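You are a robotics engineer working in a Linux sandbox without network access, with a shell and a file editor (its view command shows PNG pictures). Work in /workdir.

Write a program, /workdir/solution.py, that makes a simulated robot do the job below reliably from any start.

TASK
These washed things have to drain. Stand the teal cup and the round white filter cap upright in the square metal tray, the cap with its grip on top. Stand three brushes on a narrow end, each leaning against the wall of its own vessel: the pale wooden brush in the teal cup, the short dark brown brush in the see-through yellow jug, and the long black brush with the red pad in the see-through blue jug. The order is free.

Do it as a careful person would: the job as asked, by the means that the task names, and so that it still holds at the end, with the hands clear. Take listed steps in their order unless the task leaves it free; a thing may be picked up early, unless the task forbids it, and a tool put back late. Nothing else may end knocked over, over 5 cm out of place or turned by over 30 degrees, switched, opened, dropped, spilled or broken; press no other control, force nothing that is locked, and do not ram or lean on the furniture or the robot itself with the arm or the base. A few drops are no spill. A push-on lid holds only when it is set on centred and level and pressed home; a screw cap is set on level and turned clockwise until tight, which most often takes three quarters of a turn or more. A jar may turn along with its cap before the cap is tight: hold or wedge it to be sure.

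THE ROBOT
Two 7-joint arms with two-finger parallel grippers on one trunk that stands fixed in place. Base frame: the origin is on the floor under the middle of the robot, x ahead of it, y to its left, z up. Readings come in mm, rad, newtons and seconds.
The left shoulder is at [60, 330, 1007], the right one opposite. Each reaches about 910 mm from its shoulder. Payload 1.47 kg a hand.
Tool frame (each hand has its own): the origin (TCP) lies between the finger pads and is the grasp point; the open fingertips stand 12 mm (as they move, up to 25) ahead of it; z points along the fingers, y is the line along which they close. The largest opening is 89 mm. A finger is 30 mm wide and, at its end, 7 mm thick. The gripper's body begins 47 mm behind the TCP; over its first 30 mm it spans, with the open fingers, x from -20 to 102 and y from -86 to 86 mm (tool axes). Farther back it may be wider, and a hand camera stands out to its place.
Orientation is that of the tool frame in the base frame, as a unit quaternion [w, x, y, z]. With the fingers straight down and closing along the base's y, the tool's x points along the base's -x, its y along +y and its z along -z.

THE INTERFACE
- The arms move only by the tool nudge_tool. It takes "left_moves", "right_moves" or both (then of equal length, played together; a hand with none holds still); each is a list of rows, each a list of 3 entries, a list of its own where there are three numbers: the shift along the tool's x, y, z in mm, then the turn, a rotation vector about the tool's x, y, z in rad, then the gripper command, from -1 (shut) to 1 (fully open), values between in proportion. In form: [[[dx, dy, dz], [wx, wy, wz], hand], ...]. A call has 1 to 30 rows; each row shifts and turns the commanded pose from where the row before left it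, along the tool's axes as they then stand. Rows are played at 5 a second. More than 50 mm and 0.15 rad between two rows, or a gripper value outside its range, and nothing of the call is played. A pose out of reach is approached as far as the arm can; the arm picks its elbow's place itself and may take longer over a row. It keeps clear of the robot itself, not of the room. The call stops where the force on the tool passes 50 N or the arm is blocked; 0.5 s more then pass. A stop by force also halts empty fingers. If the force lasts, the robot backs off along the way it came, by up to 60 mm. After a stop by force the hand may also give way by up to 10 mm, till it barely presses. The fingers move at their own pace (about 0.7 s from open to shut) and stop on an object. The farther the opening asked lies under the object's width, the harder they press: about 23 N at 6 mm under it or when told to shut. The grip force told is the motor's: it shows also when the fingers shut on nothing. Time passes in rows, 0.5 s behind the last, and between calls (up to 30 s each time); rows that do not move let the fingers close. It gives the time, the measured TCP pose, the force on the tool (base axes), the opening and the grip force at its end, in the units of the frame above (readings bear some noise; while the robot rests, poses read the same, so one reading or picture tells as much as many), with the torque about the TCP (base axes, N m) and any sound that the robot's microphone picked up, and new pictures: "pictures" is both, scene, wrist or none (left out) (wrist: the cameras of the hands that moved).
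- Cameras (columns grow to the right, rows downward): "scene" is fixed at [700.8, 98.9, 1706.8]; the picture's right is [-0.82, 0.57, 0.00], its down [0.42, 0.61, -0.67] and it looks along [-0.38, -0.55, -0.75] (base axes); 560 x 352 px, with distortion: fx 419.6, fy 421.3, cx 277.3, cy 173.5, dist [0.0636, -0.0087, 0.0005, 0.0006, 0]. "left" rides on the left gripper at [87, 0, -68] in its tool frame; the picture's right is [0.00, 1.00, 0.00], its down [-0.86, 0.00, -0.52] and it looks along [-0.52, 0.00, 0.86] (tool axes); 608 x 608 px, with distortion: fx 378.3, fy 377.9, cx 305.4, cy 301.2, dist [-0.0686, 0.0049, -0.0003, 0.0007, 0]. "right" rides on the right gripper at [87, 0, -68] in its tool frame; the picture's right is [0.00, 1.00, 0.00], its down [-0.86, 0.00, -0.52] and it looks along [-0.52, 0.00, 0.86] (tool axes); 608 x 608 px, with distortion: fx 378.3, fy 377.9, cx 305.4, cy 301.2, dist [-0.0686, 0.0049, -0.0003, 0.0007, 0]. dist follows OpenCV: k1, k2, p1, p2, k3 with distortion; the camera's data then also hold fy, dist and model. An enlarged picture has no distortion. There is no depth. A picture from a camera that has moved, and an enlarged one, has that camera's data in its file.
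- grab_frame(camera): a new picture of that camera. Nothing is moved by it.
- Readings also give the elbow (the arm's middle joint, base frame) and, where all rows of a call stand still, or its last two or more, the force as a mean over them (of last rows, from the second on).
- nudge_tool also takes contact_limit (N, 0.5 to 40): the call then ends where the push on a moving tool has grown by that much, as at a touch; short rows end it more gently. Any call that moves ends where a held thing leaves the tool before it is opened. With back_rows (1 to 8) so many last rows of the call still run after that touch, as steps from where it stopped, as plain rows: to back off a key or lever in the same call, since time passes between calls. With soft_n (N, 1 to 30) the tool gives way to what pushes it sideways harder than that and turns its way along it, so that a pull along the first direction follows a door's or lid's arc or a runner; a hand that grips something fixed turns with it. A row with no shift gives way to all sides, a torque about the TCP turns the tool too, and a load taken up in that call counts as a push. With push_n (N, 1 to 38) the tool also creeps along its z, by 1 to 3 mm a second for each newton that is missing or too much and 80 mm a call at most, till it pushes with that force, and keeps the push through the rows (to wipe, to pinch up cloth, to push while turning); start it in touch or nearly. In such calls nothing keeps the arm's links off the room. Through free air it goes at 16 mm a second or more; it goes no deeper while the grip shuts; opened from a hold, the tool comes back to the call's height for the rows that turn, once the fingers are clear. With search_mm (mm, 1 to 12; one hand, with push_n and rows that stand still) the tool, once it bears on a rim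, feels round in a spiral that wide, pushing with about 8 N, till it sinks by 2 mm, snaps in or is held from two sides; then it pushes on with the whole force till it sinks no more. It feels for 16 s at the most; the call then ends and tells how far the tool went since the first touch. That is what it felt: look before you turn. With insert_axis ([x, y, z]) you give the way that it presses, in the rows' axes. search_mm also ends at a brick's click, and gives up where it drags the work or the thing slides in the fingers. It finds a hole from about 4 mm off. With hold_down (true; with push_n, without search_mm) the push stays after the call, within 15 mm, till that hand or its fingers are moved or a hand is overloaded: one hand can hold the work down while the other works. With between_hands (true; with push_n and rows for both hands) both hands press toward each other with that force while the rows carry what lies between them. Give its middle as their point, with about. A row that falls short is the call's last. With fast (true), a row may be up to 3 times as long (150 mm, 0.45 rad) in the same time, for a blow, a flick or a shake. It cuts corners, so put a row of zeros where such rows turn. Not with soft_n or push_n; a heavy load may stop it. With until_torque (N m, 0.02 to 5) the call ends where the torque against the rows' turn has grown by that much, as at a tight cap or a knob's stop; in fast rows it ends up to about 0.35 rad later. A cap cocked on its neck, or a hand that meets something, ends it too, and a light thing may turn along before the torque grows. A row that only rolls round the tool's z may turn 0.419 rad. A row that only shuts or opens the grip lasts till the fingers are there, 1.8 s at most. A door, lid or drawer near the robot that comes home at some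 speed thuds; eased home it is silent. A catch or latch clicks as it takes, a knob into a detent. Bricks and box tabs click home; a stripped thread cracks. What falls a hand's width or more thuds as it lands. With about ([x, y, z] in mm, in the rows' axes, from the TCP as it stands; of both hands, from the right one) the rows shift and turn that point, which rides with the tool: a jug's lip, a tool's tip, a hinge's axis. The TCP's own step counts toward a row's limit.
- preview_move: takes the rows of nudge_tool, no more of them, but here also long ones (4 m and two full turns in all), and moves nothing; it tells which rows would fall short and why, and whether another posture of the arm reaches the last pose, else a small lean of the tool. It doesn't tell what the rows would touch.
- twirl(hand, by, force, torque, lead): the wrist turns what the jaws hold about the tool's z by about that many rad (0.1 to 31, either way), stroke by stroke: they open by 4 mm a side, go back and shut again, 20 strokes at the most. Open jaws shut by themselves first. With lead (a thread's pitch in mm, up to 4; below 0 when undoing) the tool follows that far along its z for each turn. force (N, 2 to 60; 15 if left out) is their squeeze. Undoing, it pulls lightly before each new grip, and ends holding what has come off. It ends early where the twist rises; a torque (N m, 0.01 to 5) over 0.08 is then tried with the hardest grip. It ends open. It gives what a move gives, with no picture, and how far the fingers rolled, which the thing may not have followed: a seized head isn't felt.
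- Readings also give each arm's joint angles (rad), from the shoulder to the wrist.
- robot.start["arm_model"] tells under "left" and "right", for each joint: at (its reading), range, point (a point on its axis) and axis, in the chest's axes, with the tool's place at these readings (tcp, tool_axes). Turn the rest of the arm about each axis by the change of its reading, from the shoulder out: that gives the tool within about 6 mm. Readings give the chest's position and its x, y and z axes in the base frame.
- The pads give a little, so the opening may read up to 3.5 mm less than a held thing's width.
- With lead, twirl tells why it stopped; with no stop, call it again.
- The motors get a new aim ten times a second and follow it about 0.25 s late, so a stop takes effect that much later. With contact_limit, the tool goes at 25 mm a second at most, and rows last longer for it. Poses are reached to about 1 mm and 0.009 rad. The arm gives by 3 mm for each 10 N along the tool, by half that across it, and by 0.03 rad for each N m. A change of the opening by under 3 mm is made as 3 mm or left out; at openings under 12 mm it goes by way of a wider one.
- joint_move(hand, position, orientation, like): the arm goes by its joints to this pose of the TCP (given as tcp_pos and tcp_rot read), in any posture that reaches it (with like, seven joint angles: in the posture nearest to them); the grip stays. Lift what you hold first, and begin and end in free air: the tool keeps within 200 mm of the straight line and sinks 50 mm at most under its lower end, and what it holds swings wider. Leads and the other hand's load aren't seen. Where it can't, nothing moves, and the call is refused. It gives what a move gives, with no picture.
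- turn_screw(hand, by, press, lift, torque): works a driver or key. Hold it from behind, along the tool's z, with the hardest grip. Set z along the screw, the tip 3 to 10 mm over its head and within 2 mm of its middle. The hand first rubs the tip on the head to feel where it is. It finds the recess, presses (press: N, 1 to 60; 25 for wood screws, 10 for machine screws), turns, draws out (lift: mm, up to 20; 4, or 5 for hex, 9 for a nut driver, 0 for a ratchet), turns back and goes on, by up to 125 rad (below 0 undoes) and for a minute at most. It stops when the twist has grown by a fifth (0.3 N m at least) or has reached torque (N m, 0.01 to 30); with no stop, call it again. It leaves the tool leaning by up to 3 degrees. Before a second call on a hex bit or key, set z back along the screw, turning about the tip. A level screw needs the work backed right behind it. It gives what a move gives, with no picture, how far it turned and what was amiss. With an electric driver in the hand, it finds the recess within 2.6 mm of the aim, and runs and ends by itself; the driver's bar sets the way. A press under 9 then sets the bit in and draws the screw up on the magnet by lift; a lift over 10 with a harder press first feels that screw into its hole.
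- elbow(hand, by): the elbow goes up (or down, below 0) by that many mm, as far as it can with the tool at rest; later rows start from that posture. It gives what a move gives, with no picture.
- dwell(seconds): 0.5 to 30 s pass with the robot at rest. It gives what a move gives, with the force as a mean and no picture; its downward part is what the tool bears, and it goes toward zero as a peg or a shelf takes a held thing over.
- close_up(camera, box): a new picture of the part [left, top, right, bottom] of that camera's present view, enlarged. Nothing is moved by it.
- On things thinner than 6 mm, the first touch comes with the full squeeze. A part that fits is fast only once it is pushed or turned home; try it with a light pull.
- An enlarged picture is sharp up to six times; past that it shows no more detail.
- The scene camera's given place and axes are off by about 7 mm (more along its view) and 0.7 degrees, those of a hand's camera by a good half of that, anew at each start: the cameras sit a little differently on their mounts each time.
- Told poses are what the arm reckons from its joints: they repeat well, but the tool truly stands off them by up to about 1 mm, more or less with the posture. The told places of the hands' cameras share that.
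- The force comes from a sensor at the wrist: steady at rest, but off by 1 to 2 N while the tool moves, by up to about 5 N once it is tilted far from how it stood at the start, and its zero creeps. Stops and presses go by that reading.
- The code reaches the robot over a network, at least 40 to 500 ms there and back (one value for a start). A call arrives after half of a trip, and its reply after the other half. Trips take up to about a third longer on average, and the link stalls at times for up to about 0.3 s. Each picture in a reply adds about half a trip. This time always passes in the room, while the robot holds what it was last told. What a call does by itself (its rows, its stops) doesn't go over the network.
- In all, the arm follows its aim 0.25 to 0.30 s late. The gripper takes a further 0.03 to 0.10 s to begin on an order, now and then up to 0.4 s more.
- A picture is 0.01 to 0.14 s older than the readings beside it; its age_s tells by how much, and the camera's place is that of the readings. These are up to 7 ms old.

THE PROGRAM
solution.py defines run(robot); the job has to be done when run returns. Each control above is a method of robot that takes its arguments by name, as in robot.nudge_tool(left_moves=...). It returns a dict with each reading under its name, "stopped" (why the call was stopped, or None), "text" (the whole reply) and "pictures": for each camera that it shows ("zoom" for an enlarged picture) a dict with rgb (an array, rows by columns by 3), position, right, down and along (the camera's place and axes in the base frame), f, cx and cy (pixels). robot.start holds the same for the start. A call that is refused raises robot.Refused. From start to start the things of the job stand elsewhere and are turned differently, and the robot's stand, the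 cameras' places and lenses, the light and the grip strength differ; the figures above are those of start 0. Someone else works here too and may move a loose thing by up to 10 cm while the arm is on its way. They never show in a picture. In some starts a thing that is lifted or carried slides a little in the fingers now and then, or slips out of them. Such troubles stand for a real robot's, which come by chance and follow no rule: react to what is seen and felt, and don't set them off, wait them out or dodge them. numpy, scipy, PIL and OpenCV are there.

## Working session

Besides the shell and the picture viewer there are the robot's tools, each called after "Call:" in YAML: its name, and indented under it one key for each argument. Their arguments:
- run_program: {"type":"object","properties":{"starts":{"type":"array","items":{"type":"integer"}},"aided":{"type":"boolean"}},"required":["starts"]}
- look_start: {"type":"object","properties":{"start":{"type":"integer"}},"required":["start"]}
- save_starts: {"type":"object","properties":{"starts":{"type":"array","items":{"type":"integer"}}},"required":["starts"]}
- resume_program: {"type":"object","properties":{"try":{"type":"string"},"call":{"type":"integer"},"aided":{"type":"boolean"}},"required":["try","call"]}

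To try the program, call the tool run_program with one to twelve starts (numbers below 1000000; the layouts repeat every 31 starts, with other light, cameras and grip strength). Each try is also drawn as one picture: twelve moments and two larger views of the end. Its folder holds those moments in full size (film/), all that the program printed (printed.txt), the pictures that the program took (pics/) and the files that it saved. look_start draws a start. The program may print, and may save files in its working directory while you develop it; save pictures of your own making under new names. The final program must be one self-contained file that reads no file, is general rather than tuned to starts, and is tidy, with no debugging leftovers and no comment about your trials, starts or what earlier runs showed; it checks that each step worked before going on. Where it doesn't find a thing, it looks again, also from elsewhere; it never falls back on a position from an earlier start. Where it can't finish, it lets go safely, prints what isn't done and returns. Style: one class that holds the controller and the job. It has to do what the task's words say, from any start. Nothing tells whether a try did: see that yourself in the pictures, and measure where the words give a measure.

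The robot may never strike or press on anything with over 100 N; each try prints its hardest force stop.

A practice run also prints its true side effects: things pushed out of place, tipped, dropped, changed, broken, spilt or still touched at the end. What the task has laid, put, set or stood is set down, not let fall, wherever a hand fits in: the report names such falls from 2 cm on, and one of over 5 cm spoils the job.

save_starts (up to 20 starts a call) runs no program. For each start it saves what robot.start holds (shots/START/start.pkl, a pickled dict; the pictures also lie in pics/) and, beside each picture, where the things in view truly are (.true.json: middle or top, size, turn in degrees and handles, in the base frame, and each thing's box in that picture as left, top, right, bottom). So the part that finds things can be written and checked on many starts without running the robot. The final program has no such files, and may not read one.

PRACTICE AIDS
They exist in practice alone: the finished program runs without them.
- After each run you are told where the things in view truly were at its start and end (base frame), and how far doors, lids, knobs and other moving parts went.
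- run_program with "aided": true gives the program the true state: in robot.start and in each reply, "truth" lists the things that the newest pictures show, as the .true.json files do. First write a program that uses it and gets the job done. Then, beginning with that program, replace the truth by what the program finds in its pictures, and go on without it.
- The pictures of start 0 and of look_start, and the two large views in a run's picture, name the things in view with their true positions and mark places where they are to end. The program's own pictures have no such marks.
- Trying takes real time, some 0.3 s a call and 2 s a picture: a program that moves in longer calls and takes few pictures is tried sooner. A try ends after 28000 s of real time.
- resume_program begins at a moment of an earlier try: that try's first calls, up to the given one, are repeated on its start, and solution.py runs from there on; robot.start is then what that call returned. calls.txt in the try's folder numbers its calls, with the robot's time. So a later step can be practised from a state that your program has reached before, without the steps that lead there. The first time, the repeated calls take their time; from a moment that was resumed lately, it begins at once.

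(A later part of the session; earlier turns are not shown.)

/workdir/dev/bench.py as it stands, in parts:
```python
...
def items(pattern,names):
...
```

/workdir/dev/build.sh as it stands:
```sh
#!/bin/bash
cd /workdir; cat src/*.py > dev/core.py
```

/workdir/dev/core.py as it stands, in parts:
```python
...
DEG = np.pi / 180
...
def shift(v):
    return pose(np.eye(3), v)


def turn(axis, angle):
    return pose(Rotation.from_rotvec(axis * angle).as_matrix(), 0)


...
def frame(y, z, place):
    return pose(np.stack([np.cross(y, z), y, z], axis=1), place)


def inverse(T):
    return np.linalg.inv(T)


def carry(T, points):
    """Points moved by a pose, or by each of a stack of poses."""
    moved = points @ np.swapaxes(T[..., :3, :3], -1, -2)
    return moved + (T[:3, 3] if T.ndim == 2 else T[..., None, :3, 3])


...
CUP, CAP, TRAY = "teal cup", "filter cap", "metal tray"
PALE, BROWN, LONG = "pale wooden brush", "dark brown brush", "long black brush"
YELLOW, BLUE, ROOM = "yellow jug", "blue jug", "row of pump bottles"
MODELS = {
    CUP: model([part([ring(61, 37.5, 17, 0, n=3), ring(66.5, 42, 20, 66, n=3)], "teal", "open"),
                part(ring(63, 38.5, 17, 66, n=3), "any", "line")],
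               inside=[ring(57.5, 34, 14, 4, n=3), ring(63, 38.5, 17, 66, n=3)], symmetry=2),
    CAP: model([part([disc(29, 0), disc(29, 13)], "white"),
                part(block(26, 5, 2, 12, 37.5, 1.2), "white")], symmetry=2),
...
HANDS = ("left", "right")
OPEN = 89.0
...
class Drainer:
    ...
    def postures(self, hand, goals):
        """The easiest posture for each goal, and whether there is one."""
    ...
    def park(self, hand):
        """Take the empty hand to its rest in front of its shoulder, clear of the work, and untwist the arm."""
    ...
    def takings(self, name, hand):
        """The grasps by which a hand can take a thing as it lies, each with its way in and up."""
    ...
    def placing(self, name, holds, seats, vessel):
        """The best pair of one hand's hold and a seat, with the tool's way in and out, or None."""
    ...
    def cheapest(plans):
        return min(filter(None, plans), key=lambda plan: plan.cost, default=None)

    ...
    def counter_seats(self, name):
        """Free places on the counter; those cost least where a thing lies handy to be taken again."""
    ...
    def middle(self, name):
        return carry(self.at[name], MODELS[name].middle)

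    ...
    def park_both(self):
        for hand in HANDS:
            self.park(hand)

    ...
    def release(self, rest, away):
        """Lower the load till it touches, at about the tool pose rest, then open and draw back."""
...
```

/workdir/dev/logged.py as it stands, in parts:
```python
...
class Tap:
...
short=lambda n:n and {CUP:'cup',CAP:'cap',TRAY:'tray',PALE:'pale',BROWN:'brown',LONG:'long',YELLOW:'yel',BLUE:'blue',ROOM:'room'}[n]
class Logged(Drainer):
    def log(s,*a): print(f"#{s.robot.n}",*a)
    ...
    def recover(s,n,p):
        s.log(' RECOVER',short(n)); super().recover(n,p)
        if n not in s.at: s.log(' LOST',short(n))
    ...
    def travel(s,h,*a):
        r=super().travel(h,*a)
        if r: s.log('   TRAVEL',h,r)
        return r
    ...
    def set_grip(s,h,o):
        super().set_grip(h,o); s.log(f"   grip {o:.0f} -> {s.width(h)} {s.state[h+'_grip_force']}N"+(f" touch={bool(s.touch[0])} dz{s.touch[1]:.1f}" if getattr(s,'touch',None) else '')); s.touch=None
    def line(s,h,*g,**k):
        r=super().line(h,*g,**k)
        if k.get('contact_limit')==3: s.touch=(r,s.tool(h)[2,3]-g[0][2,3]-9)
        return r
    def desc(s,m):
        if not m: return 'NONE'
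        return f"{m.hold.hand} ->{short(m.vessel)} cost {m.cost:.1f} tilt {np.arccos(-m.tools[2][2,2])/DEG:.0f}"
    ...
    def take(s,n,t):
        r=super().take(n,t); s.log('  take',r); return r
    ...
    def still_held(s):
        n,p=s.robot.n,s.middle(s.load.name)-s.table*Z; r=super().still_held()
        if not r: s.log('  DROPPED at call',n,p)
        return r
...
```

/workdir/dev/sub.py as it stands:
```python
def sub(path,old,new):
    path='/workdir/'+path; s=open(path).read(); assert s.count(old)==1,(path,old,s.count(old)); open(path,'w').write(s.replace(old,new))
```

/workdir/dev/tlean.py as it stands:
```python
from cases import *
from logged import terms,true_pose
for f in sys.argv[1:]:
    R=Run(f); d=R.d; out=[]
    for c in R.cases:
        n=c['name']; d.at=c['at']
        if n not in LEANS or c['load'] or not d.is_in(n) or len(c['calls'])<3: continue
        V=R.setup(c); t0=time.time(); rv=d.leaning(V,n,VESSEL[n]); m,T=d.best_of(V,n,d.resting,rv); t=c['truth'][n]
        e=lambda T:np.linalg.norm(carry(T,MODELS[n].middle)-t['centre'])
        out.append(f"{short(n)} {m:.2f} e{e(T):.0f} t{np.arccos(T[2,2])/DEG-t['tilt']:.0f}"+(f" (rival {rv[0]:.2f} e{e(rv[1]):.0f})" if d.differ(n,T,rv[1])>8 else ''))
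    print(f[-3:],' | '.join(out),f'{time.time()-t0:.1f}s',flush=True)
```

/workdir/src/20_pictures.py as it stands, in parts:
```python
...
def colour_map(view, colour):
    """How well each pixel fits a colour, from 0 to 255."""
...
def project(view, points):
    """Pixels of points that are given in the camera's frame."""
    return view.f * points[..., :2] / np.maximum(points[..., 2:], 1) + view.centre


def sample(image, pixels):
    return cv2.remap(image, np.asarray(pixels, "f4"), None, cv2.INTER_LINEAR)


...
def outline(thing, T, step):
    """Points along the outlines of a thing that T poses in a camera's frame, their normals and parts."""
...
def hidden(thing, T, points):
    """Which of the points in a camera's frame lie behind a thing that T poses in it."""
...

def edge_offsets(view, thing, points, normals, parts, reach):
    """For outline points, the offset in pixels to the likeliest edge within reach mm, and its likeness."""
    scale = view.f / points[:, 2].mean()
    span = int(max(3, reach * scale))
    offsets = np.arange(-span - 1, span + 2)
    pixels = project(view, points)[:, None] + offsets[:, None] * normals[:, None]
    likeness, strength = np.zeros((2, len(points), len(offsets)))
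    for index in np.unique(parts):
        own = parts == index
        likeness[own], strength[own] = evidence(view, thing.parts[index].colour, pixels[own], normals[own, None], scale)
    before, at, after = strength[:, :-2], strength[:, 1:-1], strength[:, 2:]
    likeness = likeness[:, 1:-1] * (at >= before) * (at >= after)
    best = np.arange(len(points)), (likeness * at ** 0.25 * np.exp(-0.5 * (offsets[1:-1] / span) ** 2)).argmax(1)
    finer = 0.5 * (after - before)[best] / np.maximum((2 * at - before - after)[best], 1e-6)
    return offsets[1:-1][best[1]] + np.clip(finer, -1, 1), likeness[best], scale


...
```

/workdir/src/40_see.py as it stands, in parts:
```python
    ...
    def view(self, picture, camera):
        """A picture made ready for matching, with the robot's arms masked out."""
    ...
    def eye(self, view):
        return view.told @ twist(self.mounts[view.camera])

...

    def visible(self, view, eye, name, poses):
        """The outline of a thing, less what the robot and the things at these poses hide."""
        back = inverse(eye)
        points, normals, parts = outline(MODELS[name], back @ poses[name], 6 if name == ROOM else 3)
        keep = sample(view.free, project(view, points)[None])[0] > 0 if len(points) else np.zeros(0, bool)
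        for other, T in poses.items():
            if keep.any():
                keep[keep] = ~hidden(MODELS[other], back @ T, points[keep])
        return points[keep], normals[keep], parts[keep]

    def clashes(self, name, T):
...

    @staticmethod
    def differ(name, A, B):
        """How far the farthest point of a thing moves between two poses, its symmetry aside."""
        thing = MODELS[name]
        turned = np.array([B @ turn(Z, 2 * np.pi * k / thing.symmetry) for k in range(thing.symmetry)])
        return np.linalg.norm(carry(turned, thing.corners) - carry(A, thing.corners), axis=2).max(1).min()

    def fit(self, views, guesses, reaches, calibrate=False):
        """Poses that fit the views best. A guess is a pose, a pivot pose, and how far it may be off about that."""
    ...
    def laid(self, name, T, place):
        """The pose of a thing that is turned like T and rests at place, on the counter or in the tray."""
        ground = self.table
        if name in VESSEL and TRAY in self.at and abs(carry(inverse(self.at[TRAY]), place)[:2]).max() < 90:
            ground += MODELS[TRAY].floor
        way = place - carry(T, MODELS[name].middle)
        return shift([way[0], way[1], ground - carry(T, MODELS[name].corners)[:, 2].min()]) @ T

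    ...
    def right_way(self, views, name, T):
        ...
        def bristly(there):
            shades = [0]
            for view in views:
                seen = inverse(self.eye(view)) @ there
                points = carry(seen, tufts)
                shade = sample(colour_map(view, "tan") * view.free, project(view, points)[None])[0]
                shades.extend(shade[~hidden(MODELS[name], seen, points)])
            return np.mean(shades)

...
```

```bash
cd /workdir && PYTHONPATH=dev python - <<'EOF'
from sub import sub
p='src/40_see.py'
sub(p,'''    def visible(self, view, eye, name, poses):
        """The outline of a thing, less what the robot and the things at these poses hide."""
        back = inverse(eye)
        points, normals, parts = outline(MODELS[name], back @ poses[name], 6 if name == ROOM else 3)
        keep = sample(view.free, project(view, points)[None])[0] > 0 if len(points) else np.zeros(0, bool)
        for other, T in poses.items():
            if keep.any():
                keep[keep] = ~hidden(MODELS[other], back @ T, points[keep])
        return points[keep], normals[keep], parts[keep]
''','''    @staticmethod
    def visible(view, eye, name, poses):
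        """The outline of a thing, less what the robot and the things at these poses hide."""
        back = inverse(eye)
        points, normals, parts = outline(MODELS[name], back @ poses[name], 6 if name == ROOM else 3)
        keep = in_sight(view, back, points, poses)
        return points[keep], normals[keep], parts[keep]
''')
sub(p,'''                seen = inverse(self.eye(view)) @ there
                points = carry(seen, tufts)
                shade = sample(colour_map(view, "tan") * view.free, project(view, points)[None])[0]
                shades.extend(shade[~hidden(MODELS[name], seen, points)])
''','''                back = inverse(self.eye(view))
                points = carry(back @ there, tufts)
                shade = sample(colour_map(view, "tan"), project(view, points)[None])[0]
                shades.extend(shade[in_sight(view, back, points, {**self.at, name: there})])
''')
sub('src/20_pictures.py','''def edge_offsets(''','''def in_sight(view, back, points, poses):
    """Which points in a camera's frame show in its view; back takes the things' poses to that frame."""
    keep = sample(view.free, project(view, points)[None])[0] > 0 if len(points) else np.zeros(0, bool)
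    for name, T in poses.items():
        if keep.any():
            keep[keep] = ~hidden(MODELS[name], back @ T, points[keep])
    return keep


def edge_offsets(''')
EOF
bash dev/build.sh
cat > dev/scramble.py <<'EOF'
"""Development only: lay things on other faces or on edges, forget them, then do the job."""
from logged import *
class Scramble(Logged):
    def upset(s,n,turns,up,rim=None):
        seats=[]
        if rim is None:
            base=[x for x in s.counter_seats(n) if x.way[2][2,2]>.99]; base=sorted(base,key=lambda x:x.cost+s.rng.random()*2)[:150]
            for b,R in product(base,turns):
                T=b.way[2]; rest=shift(up*Z)@s.laid(n,T@R,carry(T,MODELS[n].middle)); seats.append(Record(way=np.array([shift(u*Z)@rest for u in (50,14,0)]),cost=2*s.rng.random()))
        else:
            for k,x,a in product(range(4),(-40,0,40),range(0,360,45)):
                rest=s.at[TRAY]@turn(Z,k*np.pi/2)@shift([x,99+rim,52])@turn(Z,a*DEG); seats.append(Record(way=np.array([shift(u*Z)@rest for u in (50,14,0)]),cost=2*s.rng.random()))
        for _ in range(3):
            m=s.cheapest(s.placing(n,s.takings(n,h),seats,None) for h in HANDS); s.log('UPSET',short(n),s.desc(m))
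            if not m: return
            if s.take(n,m.hold):
                h=m.hold.hand; s.travel(h,m.tools[0],m.postures[0])
                if not s.still_held(): return
                s.line(h,m.tools[1]); s.release(m.tools[2],(m.tools[3]-m.tools[2])[:3,3]); s.set_grip(h,OPEN); p=s.middle(n); s.park(h); del s.at[n]; s.recover(n,p*[1,1,0]+(s.table+20)*Z); return
            s.park_both()
    def survey(s):
        super().survey(); s.rng=np.random.default_rng(int(abs(s.state['clock'])*10)); k=int(os.getcwd().split('start')[-1])%4
        side=[turn(X,a*DEG) for a in (55,-55)]; back=[turn(Y,a*DEG) for a in (120,-120)]
        if k==0: s.upset(PALE,side,18); s.upset(BROWN,back,5)
        if k==1: s.upset(BROWN,side,18); s.upset(PALE,back,5)
        if k==2: s.upset(CAP,None,0,-8); s.upset(LONG,[turn(Y,-120*DEG)],5)
        if k==3: s.upset(CUP,None,0,14); s.upset(CAP,[turn(a,d*DEG) for a in (X,Y) for d in (85,-85)],18)
        s.log('SCRAMBLED')
import os
EOF
cat > solution.py <<'EOF'
import sys; sys.path.insert(0,'/workdir/dev')
import os; os.environ['OMP_NUM_THREADS']='1'; os.environ['OPENBLAS_NUM_THREADS']='1'
import logged,scramble
def run(robot):
    sys.stdout=open('log.txt','w',buffering=1); logged.run(logged.Tap(robot),scramble.Scramble)
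EOF
cd dev; python -c "import scramble"; python tlean.py 017_start212
```

```text
212 pale 0.56 e2 t4 | brown 0.54 e2 t1 | long 0.50 e1 t0 (rival 0.52 e3) | pale 0.57 e2 t3 | brown 0.54 e3 t1 | long 0.52 e1 t0 (rival 0.53 e2) 1.6s
```

Call:
run_program:
  starts: [216,213,202,215,204,201]
  aided: true

```text
start 216: the program ran to its end; ended at 675 s after 320 calls; force stops 0; side effects: none; picture: runs/018_start216/film.png
truly, at the start (base frame, mm): clothes brush middle [526.0, -68.0, 912.0], turned 87.0 degrees; catch jug middle [803.0, -48.0, 959.0], turned 103.0 degrees; suede brush middle [653.0, 1.0, 922.0], turned 178.0 degrees; measuring jug middle [705.0, 205.0, 952.0], turned -168.0 degrees; steam water cup middle [640.0, -121.0, 935.0], turned -110.0 degrees; steel tray middle [720.0, -338.0, 924.0], turned 179.0 degrees; pump filter middle [517.0, -315.0, 920.0], turned 83.0 degrees; collar brush middle [547.0, -242.0, 922.0], turned -3.0 degrees
truly, at the end (base frame, mm): clothes brush middle [776.0, -63.0, 1017.0], turned 179.0 degrees; catch jug middle [802.0, -46.0, 959.0], turned 108.0 degrees; suede brush middle [729.0, 204.0, 954.0], turned 134.0 degrees; measuring jug middle [706.0, 205.0, 952.0], turned -168.0 degrees; steam water cup middle [702.0, -323.0, 939.0], turned -112.0 degrees; steel tray middle [720.0, -338.0, 924.0], turned 179.0 degrees; collar brush middle [717.0, -318.0, 963.0], turned 168.0 degrees
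truly, parts that move: softener pump slides from 0 (shut) to 18 (open) mm: -0 at the start, -0 to -0 on the way, -0 at the end; top rag chest drawer slides from 0 (shut) to 475 (open) mm: 0 at the start, 0 to 0 on the way, 0 at the end; detergent pump slides from 0 (shut) to 18 (open) mm: -0 at the start, -0 to -0 on the way, -0 at the end; water distiller switch turns from -7 (shut) to 7 (open) degrees: -7 at the start, -7 to -7 on the way, -7 at the end; dial turns from 0 (shut) to 355 (open) degrees: 0 at the start, 0 to 0 on the way, 0 at the end; oxy bleach pump slides from 0 (shut) to 18 (open) mm: -0 at the start, -0 to -0 on the way, -0 at the end; water distiller head turns from 0 (shut) to 100 (open) degrees: -0 at the start, -0 to -0 on the way, -0 at the end; pre-wash trigger turns from 0 (shut) to 22 (open) degrees: -0 at the start, -0 to -0 on the way, -0 at the end

start 213: the program ran to its end; ended at 560 s after 239 calls; force stops 0; side effects: none; picture: runs/018_start213/film.png
truly, at the start (base frame, mm): clothes brush middle [573.0, -39.0, 913.0], turned 94.0 degrees; catch jug middle [838.0, 15.0, 960.0], turned -57.0 degrees; suede brush middle [647.0, 91.0, 924.0], turned 90.0 degrees; measuring jug middle [721.0, 296.0, 953.0], turned -66.0 degrees; steam water cup middle [684.0, -43.0, 936.0], turned 4.0 degrees; steel tray middle [799.0, -223.0, 925.0], turned 95.0 degrees; pump filter middle [633.0, -298.0, 922.0], turned 4.0 degrees; collar brush middle [616.0, -209.0, 924.0], turned 4.0 degrees
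truly, at the end (base frame, mm): clothes brush middle [801.0, 35.0, 1019.0], turned 169.0 degrees; catch jug middle [841.0, 14.0, 960.0], turned -57.0 degrees; suede brush middle [557.0, 252.0, 921.0], turned -28.0 degrees; measuring jug middle [721.0, 296.0, 953.0], turned -66.0 degrees; steam water cup middle [779.0, -252.0, 940.0], turned -11.0 degrees; steel tray middle [799.0, -223.0, 925.0], turned 95.0 degrees; pump filter middle [835.0, -165.0, 926.0], turned -25.0 degrees; collar brush middle [741.0, -245.0, 969.0], turned -12.0 degrees; denim patch middle [358.0, -625.0, 904.0], its own corners [[298.0, -706.0, 904.0], [434.0, -684.0, 905.0], [417.0, -548.0, 904.0], [282.0, -569.0, 906.0]], 100% lying open
truly, parts that move: detergent pump slides from 0 (shut) to 18 (open) mm: -0 at the start, -0 to -0 on the way, -0 at the end; softener pump slides from 0 (shut) to 18 (open) mm: -0 at the start, -0 to -0 on the way, -0 at the end; water distiller switch turns from -7 (shut) to 7 (open) degrees: -7 at the start, -7 to -7 on the way, -7 at the end; dial turns from 0 (shut) to 355 (open) degrees: 0 at the start, 0 to 0 on the way, 0 at the end; oxy bleach pump slides from 0 (shut) to 18 (open) mm: -0 at the start, -0 to -0 on the way, -0 at the end; water distiller head turns from 0 (shut) to 100 (open) degrees: -0 at the start, -0 to -0 on the way, -0 at the end; top rag chest drawer slides from 0 (shut) to 475 (open) mm: 0 at the start, 0 to 0 on the way, 0 at the end; second rag chest drawer slides from 0 (shut) to 475 (open) mm: 0 at the start, 0 to 0 on the way, 0 at the end

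start 202: the program ran to its end; ended at 491 s after 224 calls; force stops 0; side effects: none; picture: runs/018_start202/film.png
truly, at the start (base frame, mm): clothes brush middle [595.0, -71.0, 902.0], turned 86.0 degrees; catch jug middle [868.0, -13.0, 949.0], turned -107.0 degrees; suede brush middle [714.0, 29.0, 912.0], turned -47.0 degrees; measuring jug middle [822.0, 162.0, 941.0], turned 50.0 degrees; steam water cup middle [711.0, -81.0, 924.0], turned -10.0 degrees; steel tray middle [797.0, -336.0, 914.0], turned 169.0 degrees; pump filter middle [618.0, -335.0, 910.0], turned -4.0 degrees; collar brush middle [546.0, -283.0, 912.0], turned -105.0 degrees
truly, at the end (base frame, mm): clothes brush middle [844.0, -3.0, 1013.0], turned -166.0 degrees; catch jug middle [868.0, -13.0, 949.0], turned -107.0 degrees; suede brush middle [819.0, 145.0, 944.0], turned 175.0 degrees; measuring jug middle [823.0, 161.0, 941.0], turned 50.0 degrees; steam water cup middle [774.0, -319.0, 928.0], turned 65.0 degrees; steel tray middle [797.0, -336.0, 914.0], turned 169.0 degrees; pump filter middle [838.0, -361.0, 912.0], turned 6.0 degrees; collar brush middle [789.0, -326.0, 958.0], turned 155.0 degrees; denim patch middle [301.0, -622.0, 893.0], its own corners [[230.0, -693.0, 892.0], [368.0, -691.0, 893.0], [370.0, -554.0, 893.0], [233.0, -556.0, 894.0]], 100% lying open
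truly, parts that move: detergent pump slides from 0 (shut) to 18 (open) mm: -0 at the start, -0 to -0 on the way, -0 at the end; softener pump slides from 0 (shut) to 18 (open) mm: -0 at the start, -0 to -0 on the way, -0 at the end; water distiller switch turns from -7 (shut) to 7 (open) degrees: -7 at the start, -7 to -7 on the way, -7 at the end; water distiller head turns from 0 (shut) to 100 (open) degrees: -0 at the start, -0 to -0 on the way, -0 at the end; dial turns from 0 (shut) to 355 (open) degrees: 0 at the start, 0 to 0 on the way, 0 at the end; oxy bleach pump slides from 0 (shut) to 18 (open) mm: -0 at the start, -0 to -0 on the way, -0 at the end; top rag chest drawer slides from 0 (shut) to 475 (open) mm: 0 at the start, 0 to 0 on the way, 0 at the end

start 215: the program ran to its end; ended at 1216 s after 455 calls; force stops 0; side effects: dryer water cup tipped; picture: runs/018_start215/film.png
truly, at the start (base frame, mm): clothes brush middle [527.0, -118.0, 907.0], turned 84.0 degrees; catch jug middle [820.0, -88.0, 954.0], turned 96.0 degrees; suede brush middle [683.0, -24.0, 917.0], turned 153.0 degrees; measuring jug middle [798.0, 198.0, 946.0], turned 41.0 degrees; steam water cup middle [636.0, -141.0, 929.0], turned -6.0 degrees; steel tray middle [738.0, -332.0, 919.0], turned -6.0 degrees; pump filter middle [564.0, -369.0, 915.0], turned 37.0 degrees; collar brush middle [541.0, -292.0, 917.0], turned -6.0 degrees
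truly, at the end (base frame, mm): clothes brush middle [527.0, -118.0, 907.0], turned 84.0 degrees; catch jug middle [820.0, -88.0, 954.0], turned 96.0 degrees; suede brush middle [790.0, 188.0, 949.0], turned 9.0 degrees; measuring jug middle [798.0, 198.0, 946.0], turned 41.0 degrees; steam water cup middle [712.0, -185.0, 947.0], turned -6.0 degrees; steel tray middle [738.0, -332.0, 919.0], turned -5.0 degrees; pump filter middle [633.0, 152.0, 924.0], turned 163.0 degrees; collar brush middle [541.0, -292.0, 917.0], turned -6.0 degrees
truly, parts that move: softener pump slides from 0 (shut) to 18 (open) mm: -0 at the start, -0 to -0 on the way, -0 at the end; detergent pump slides from 0 (shut) to 18 (open) mm: -0 at the start, -0 to -0 on the way, -0 at the end; water distiller head turns from 0 (shut) to 100 (open) degrees: -0 at the start, -0 to -0 on the way, -0 at the end; water distiller switch turns from -7 (shut) to 7 (open) degrees: -7 at the start, -7 to -7 on the way, -7 at the end; dial turns from 0 (shut) to 355 (open) degrees: 0 at the start, 0 to 0 on the way, 0 at the end; oxy bleach pump slides from 0 (shut) to 18 (open) mm: -0 at the start, -0 to -0 on the way, -0 at the end; top rag chest drawer slides from 0 (shut) to 475 (open) mm: 0 at the start, 0 to 0 on the way, 0 at the end; second rag chest drawer slides from 0 (shut) to 475 (open) mm: 0 at the start, 0 to 0 on the way, 0 at the end

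start 204: the program ran to its end; ended at 550 s after 277 calls; force stops 0; side effects: none; picture: runs/018_start204/film.png
truly, at the start (base frame, mm): clothes brush middle [391.0, 339.0, 914.0], turned 134.0 degrees; catch jug middle [532.0, 603.0, 961.0], turned 147.0 degrees; suede brush middle [371.0, 507.0, 924.0], turned 15.0 degrees; measuring jug middle [318.0, 676.0, 953.0], turned -18.0 degrees; steam water cup middle [478.0, 406.0, 936.0], turned 44.0 degrees; steel tray middle [690.0, 361.0, 926.0], turned 44.0 degrees; pump filter middle [533.0, 145.0, 922.0], turned 123.0 degrees; collar brush middle [573.0, 236.0, 924.0], turned 144.0 degrees
truly, at the end (base frame, mm): clothes brush middle [541.0, 563.0, 1018.0], turned -102.0 degrees; catch jug middle [531.0, 604.0, 961.0], turned 149.0 degrees; suede brush middle [296.0, 686.0, 955.0], turned -46.0 degrees; measuring jug middle [318.0, 676.0, 953.0], turned -18.0 degrees; steam water cup middle [651.0, 377.0, 940.0], turned 48.0 degrees; steel tray middle [690.0, 361.0, 926.0], turned 44.0 degrees; pump filter middle [688.0, 283.0, 926.0], turned 164.0 degrees; collar brush middle [648.0, 352.0, 971.0], turned -45.0 degrees; label printer tape lid middle [482.0, -516.0, 1007.0], turned to -0.0 degrees (shut 0.0, open 100.0); label printer word dial middle [454.0, -413.0, 937.0], turned to 0.0 degrees (shut 0.0, open 180.0); label printer print button middle [404.0, -544.0, 981.0], slid to -0.0 (shut 0.0, open 2.0); label printer middle [449.0, -543.0, 953.0], turned -136.0 degrees
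truly, parts that move: dial turns from 0 (shut) to 355 (open) degrees: 0 at the start, 0 to 0 on the way, 0 at the end; softener pump slides from 0 (shut) to 18 (open) mm: -0 at the start, -0 to -0 on the way, -0 at the end; oxy bleach pump slides from 0 (shut) to 18 (open) mm: -0 at the start, -0 to -0 on the way, -0 at the end; detergent pump slides from 0 (shut) to 18 (open) mm: -0 at the start, -0 to -0 on the way, -0 at the end; water distiller switch turns from -7 (shut) to 7 (open) degrees: -7 at the start, -7 to -7 on the way, -7 at the end; water distiller head turns from 0 (shut) to 100 (open) degrees: -0 at the start, -0 to -0 on the way, -0 at the end; top rag chest drawer slides from 0 (shut) to 475 (open) mm: 0 at the start, 0 to 0 on the way, 0 at the end; second rag chest drawer slides from 0 (shut) to 475 (open) mm: 0 at the start, 0 to 0 on the way, 0 at the end

start 201: the program ran to its end; ended at 693 s after 304 calls; force stops 0; side effects: none; picture: runs/018_start201/film.png
truly, at the start (base frame, mm): clothes brush middle [409.0, 412.0, 914.0], turned 141.0 degrees; catch jug middle [530.0, 636.0, 961.0], turned 149.0 degrees; suede brush middle [368.0, 595.0, 924.0], turned 8.0 degrees; measuring jug middle [290.0, 782.0, 953.0], turned 176.0 degrees; steam water cup middle [488.0, 489.0, 936.0], turned 51.0 degrees; steel tray middle [730.0, 421.0, 926.0], turned 145.0 degrees; pump filter middle [601.0, 239.0, 922.0], turned 30.0 degrees; collar brush middle [562.0, 326.0, 924.0], turned 51.0 degrees
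truly, at the end (base frame, mm): clothes brush middle [557.0, 653.0, 1027.0], turned 66.0 degrees; catch jug middle [530.0, 636.0, 961.0], turned 149.0 degrees; suede brush middle [144.0, 643.0, 921.0], turned 48.0 degrees; measuring jug middle [290.0, 782.0, 953.0], turned 176.0 degrees; steam water cup middle [703.0, 409.0, 940.0], turned -19.0 degrees; steel tray middle [730.0, 421.0, 926.0], turned 145.0 degrees; pump filter middle [718.0, 498.0, 926.0], turned 55.0 degrees; collar brush middle [708.0, 425.0, 975.0], turned -109.0 degrees; label printer print button middle [525.0, -464.0, 981.0], slid to -0.0 (shut 0.0, open 2.0); sewing machine foot lever middle [374.0, -660.0, 1121.0], turned to 50.0 degrees (shut 0.0, open 50.0); label printer tape lid middle [599.0, -426.0, 1008.0], turned to -0.0 degrees (shut 0.0, open 100.0); sewing machine sew button middle [311.0, -675.0, 1103.0], slid to -0.0 (shut 0.0, open 2.0); label printer word dial middle [560.0, -327.0, 937.0], turned to 0.0 degrees (shut 0.0, open 180.0); label printer switch middle [622.0, -344.0, 984.0], turned to -7.0 degrees (shut -7.0, open 7.0); label printer middle [569.0, -457.0, 953.0], turned -129.0 degrees
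truly, parts that move: label printer print button slides from 0 (shut) to 2 (open) mm: -0 at the start, -0 to -0 on the way, -0 at the end; label printer tape lid turns from 0 (shut) to 100 (open) degrees: -0 at the start, -0 to -0 on the way, -0 at the end; label printer word dial turns from 0 (shut) to 180 (open) degrees: 0 at the start, 0 to 0 on the way, 0 at the end; label printer switch turns from -7 (shut) to 7 (open) degrees: -7 at the start, -7 to -7 on the way, -7 at the end; sewing machine foot lever turns from 0 (shut) to 50 (open) degrees: 50 at the start, 50 to 50 on the way, 50 at the end; sewing machine sew button slides from 0 (shut) to 2 (open) mm: -0 at the start, -0 to -0 on the way, -0 at the end; dial turns from 0 (shut) to 355 (open) degrees: 0 at the start, 0 to 0 on the way, 0 at the end; detergent pump slides from 0 (shut) to 18 (open) mm: -0 at the start, -0 to -0 on the way, -0 at the end
```

```bash
cd /workdir && ls && ls dev src runs | head -120 && wc -l src/*.py && cat solution.py
```

```text
dev
pics
runs
shots
solution.py
src
src_v1
start0
viz
dev:
__pycache__
bench.py
brief.sh
build.sh
cases.py
col.py
core.py
crop.py
dbg.py
dims.py
exp1.py
exp2.py
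exp3.py
exp4.py
fitbottle.py
fitlong.py
geo.py
kin.py
logged.py
m1.py
m2.py
m3.py
m4.py
m5.py
mont.py
offplan.py
ortho.py
replay.py
rooms.pkl
rooms.py
rooms2.py
scramble.py
sub.py
tcal.py
tcap.py
tlean.py
topview.py
trace.py
troom.py
troom2.py
truthworld.py
tsurvey.py
tway.py
vis0.py

runs:
003_start13
004_start13
005_start13
006_start13
007_start13
008_start13
009_start13
010_start13
011_start0
011_start1
011_start10
011_start12
011_start15
011_start18
011_start22
011_start24
011_start27
011_start5
012_start0
012_start13
013_start12
013_start13
013_start14
013_start17
013_start18
013_start24
013_start25
013_start5
014_start17
014_start18
014_start25
014_start5
015_start100
015_start101
015_start102
015_start103
015_start104
015_start105
015_start106
015_start107
015_start108
015_start109
017_start200
017_start203
017_start205
017_start206
017_start207
017_start208
017_start209
017_start210
017_start211
017_start212
017_start213
017_start214
018_start201
018_start202
018_start204
018_start213
018_start215
018_start216

src:
10_shapes.py
20_pictures.py
30_arm.py
40_see.py
50_plan.py
55_find.py
60_job.py
  272 src/10_shapes.py
  180 src/20_pictures.py
  277 src/30_arm.py
  194 src/40_see.py
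  226 src/50_plan.py
  189 src/55_find.py
  198 src/60_job.py
 1536 total
import sys; sys.path.insert(0,'/workdir/dev')
import os; os.environ['OMP_NUM_THREADS']='1'; os.environ['OPENBLAS_NUM_THREADS']='1'
import logged,scramble
def run(robot):
    sys.stdout=open('log.txt','w',buffering=1); logged.run(logged.Tap(robot),scramble.Scramble)
```

```bash
cd /workdir && cat src/60_job.py
```

```text
    # ------------------------------------------------------------ handling

    def park_both(self):
        for hand in HANDS:
            self.park(hand)

    def glance(self, hand, name):
        """Views of a thing by a hand as it stands and by the scene camera."""
        return [self.snap(hand), *self.zoom(self.middle(name), 170)]

    def still_held(self):
        """Whether the load is still in the fingers. If not, it is looked for below them."""
        load, place = self.load, self.middle(self.load.name)
        if self.state["stopped"]:
            self.play(load.hand, [], still=5)
        if self.width(load.hand) > 0.45 * load.width:
            return True
        self.load = None
        del self.at[load.name]
        self.line(load.hand, shift(60 * Z) @ self.tool(load.hand), contact_limit=8)
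        self.recover(load.name, place * [1, 1, 0] + (self.table + 20) * Z)
        return False

    def take(self, name, taking):
        """Grip a thing and lift it, looking before and after the way down. Returns whether it is held."""
        hand, planned = taking.hand, self.at[name]
        self.grip[hand] = taking.opening
        if self.travel(hand, taking.tools[0], taking.postures[0]):
            return False
        if not self.locate(self.glance(hand, name), name):
            self.inspect(name)
            return False
        if self.differ(name, planned, self.at[name]) > 10:
            return False
        before, tool, lifted = self.at[name] @ inverse(planned) @ taking.tools
        self.line(hand, before, still=0)
        touched = self.line(hand, tool, step=10, still=2, contact_limit=5)
        match, T = self.relocated(self.glance(hand, name), name)
        if match >= SEEN and self.differ(name, T, self.at[name]) > 14:
            self.note(name, T)
        elif not touched:
            self.set_grip(hand, 0)
            if abs(self.width(hand) - taking.width) < min(0.65 * taking.width, 7):
                riders = {inner: inverse(self.at[name]) @ self.at[inner] for inner in self.contents(name)}
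                self.load = Record(name=name, hand=hand, width=self.width(hand), riders=riders,
                                   pose=inverse(self.tool(hand)) @ self.at[name])
                self.line(hand, lifted, step=15)
                return self.still_held()
            self.set_grip(hand, taking.opening)
        self.line(hand, before, step=12)
        self.inspect(name)
        return False

    def replan(self, seats, vessel):
        """The best placing for the load as it is held now; seats right below it are preferred."""
        load = self.load
        hold = Record(hand=load.hand, tool=inverse(load.pose), width=load.width, postures=[self.joints(load.hand)], cost=0)
        for seat in seats:
            distance, angle = apart(seat.way[0], self.at[load.name])
            seat.cost += min(distance / 25 + 5 * angle, 1.5)
        return self.placing(load.name, [hold], seats, vessel)

    def look_at_seat(self, move):
        """Locate the load and its vessel, and adapt the move's way. Returns how far its end has shifted."""
        load, end = self.load, move.tools[2]
        views = self.glance(load.hand, load.name)
        self.locate_load(views)
        if move.vessel:
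            was = self.at[move.vessel]
            self.locate(views, move.vessel)
            move.seat.way = self.at[move.vessel] @ inverse(was) @ move.seat.way
        tools = move.seat.way @ inverse(load.pose)
        move.tools = np.array([*tools, shift((move.tools[3] - end)[:3, 3]) @ tools[2]])
        distance, angle = apart(end, tools[2])
        return distance + 60 * angle

    def put(self, move):
        """Carry the load to its seat and set it down there, looking before and on the way down."""
        hand, name, vessel = self.load.hand, self.load.name, move.vessel
        for _ in range(6):
            stop = self.travel(hand, move.tools[0], move.postures[0])
            if not self.still_held():
                return
            if self.look_at_seat(move) < 8 and not stop:
                above = move.tools[0]
                self.line(hand, above, still=0)
                stop = self.line(hand, move.tools[1], step=10, still=2, contact_limit=5)
                if not self.still_held():
                    return
                if self.look_at_seat(move) < 12 and not stop:
                    self.line(hand, shift((HOVER - 2) * Z) @ move.tools[2], step=3)
                    self.release(move.tools[2], (move.tools[3] - move.tools[2])[:3, 3])
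                    self.inspect(*filter(None, (move.vessel, name)))
                    return
                self.line(hand, above, step=12)
                if not self.still_held():
                    return
            move = vessel and self.replan(self.seats(name), vessel) or self.replan(self.counter_seats(name), None)
            if move is None:
                break
            vessel = move.vessel
        self.let_go()

    def release(self, rest, away):
        """Lower the load till it touches, at about the tool pose rest, then open and draw back."""
        load, hand = self.load, self.load.hand
        self.line(hand, shift(-10 * Z) @ rest, step=1, contact_limit=3)
        leaving = np.array([shift(share * away) @ self.tool(hand) for share in (0, 0.15, 0.35, 0.6, 1)])
        tree = self.obstacles(hand)
        spare = next((spare for spare in (22, 14) if self.hand_room(tree, leaving, load.width + spare).min() > 0.8), 9)
        self.load = None
        for more in (0, 4, 8):
            self.set_grip(hand, min(max(load.width, self.width(hand)) + (more or spare), OPEN))
            if self.width(hand) > load.width + 6:
                break
        self.line(hand, leaving[-1], step=10)

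    def let_go(self):
        """Set the load down on whatever is below it."""
        hand, name = self.load.hand, self.load.name
        drop = carry(self.at[name], MODELS[name].corners)[:, 2].min() - self.table
        self.line(hand, shift(min(4 - drop, 0) * Z) @ self.tool(hand), step=5, contact_limit=3)
        self.release(self.tool(hand), -60 * self.tool(hand)[:3, 2])
        self.inspect(name)

    # ------------------------------------------------------------- the job

    def is_done(self, name):
        """Whether a thing stands on its vessel's floor: upright, or on its end against the wall."""
        if not self.is_in(name):
            return False
        vessel, T = MODELS[VESSEL[name]], inverse(self.at[VESSEL[name]]) @ self.at[name]
        points = carry(T, MODELS[name].points)
        if abs(points[:, 2].min() - vessel.floor) > 8:
            return False
        if name not in LEANS:
            return T[2, 2] > np.cos(8 * DEG) and not (name == CAP and self.is_in(CAP, CUP))
        on_bristles = name == PALE and T[2, 2] > np.sin(20 * DEG)  # there it rests without the wall
        if on_bristles or not np.cos(42 * DEG) < abs(T[2, 0]) < np.cos(4 * DEG):
            return False
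        upper = points[(points[:, 2] > vessel.rim / 2) & (points[:, 2] < vessel.rim)]
        return beyond(vessel.walls, upper).max() > -7

    def next_move(self, names):
        """The first of the things that can go straight to its vessel, else one that can after a detour."""
        for planner, name in product((self.plan, self.detour), names):
            move = planner(name)
            if move:
                return name, move
        return None, None

    def check_all(self):
        """Look closely at everything once more, and search for what is missing."""
        for vessel in (TRAY, YELLOW, BLUE):
            if vessel in self.at:
                self.inspect(vessel, *self.contents(vessel))
        for name in MODELS:
            if name not in self.at:
                self.recover(name, self.spots()[1])
            elif name in VESSEL and not self.is_in(name):
                self.inspect(name)

    def work(self):
        self.survey()
        tries, checked = Counter(), False
        while True:
            todo = [name for name, vessel in VESSEL.items() if name in self.at and vessel in self.at
                    and tries[name] < 7 and not self.is_done(name) and (vessel != CUP or self.is_done(CUP))]
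            name, move = self.next_move(todo)
            if move:
                tries[name] += 1
                if self.take(name, move.hold):
                    self.put(move)
                self.review()
            elif checked:
                return
            else:
                self.check_all()
            checked = not move

    def finish(self):
        """Leave the hands empty and clear, and say what isn't done."""
        if self.load:
            self.let_go()
        self.park_both()
        for name, vessel in VESSEL.items():
            if not self.is_done(name):
                print(f"Not done: the {name} does not stand in the {vessel}.")


def run(robot):
    drainer = Drainer(robot)
    try:
        drainer.work()
    except robot.Refused as refusal:
        print("The robot refused a call:", refusal)
    drainer.finish()
```

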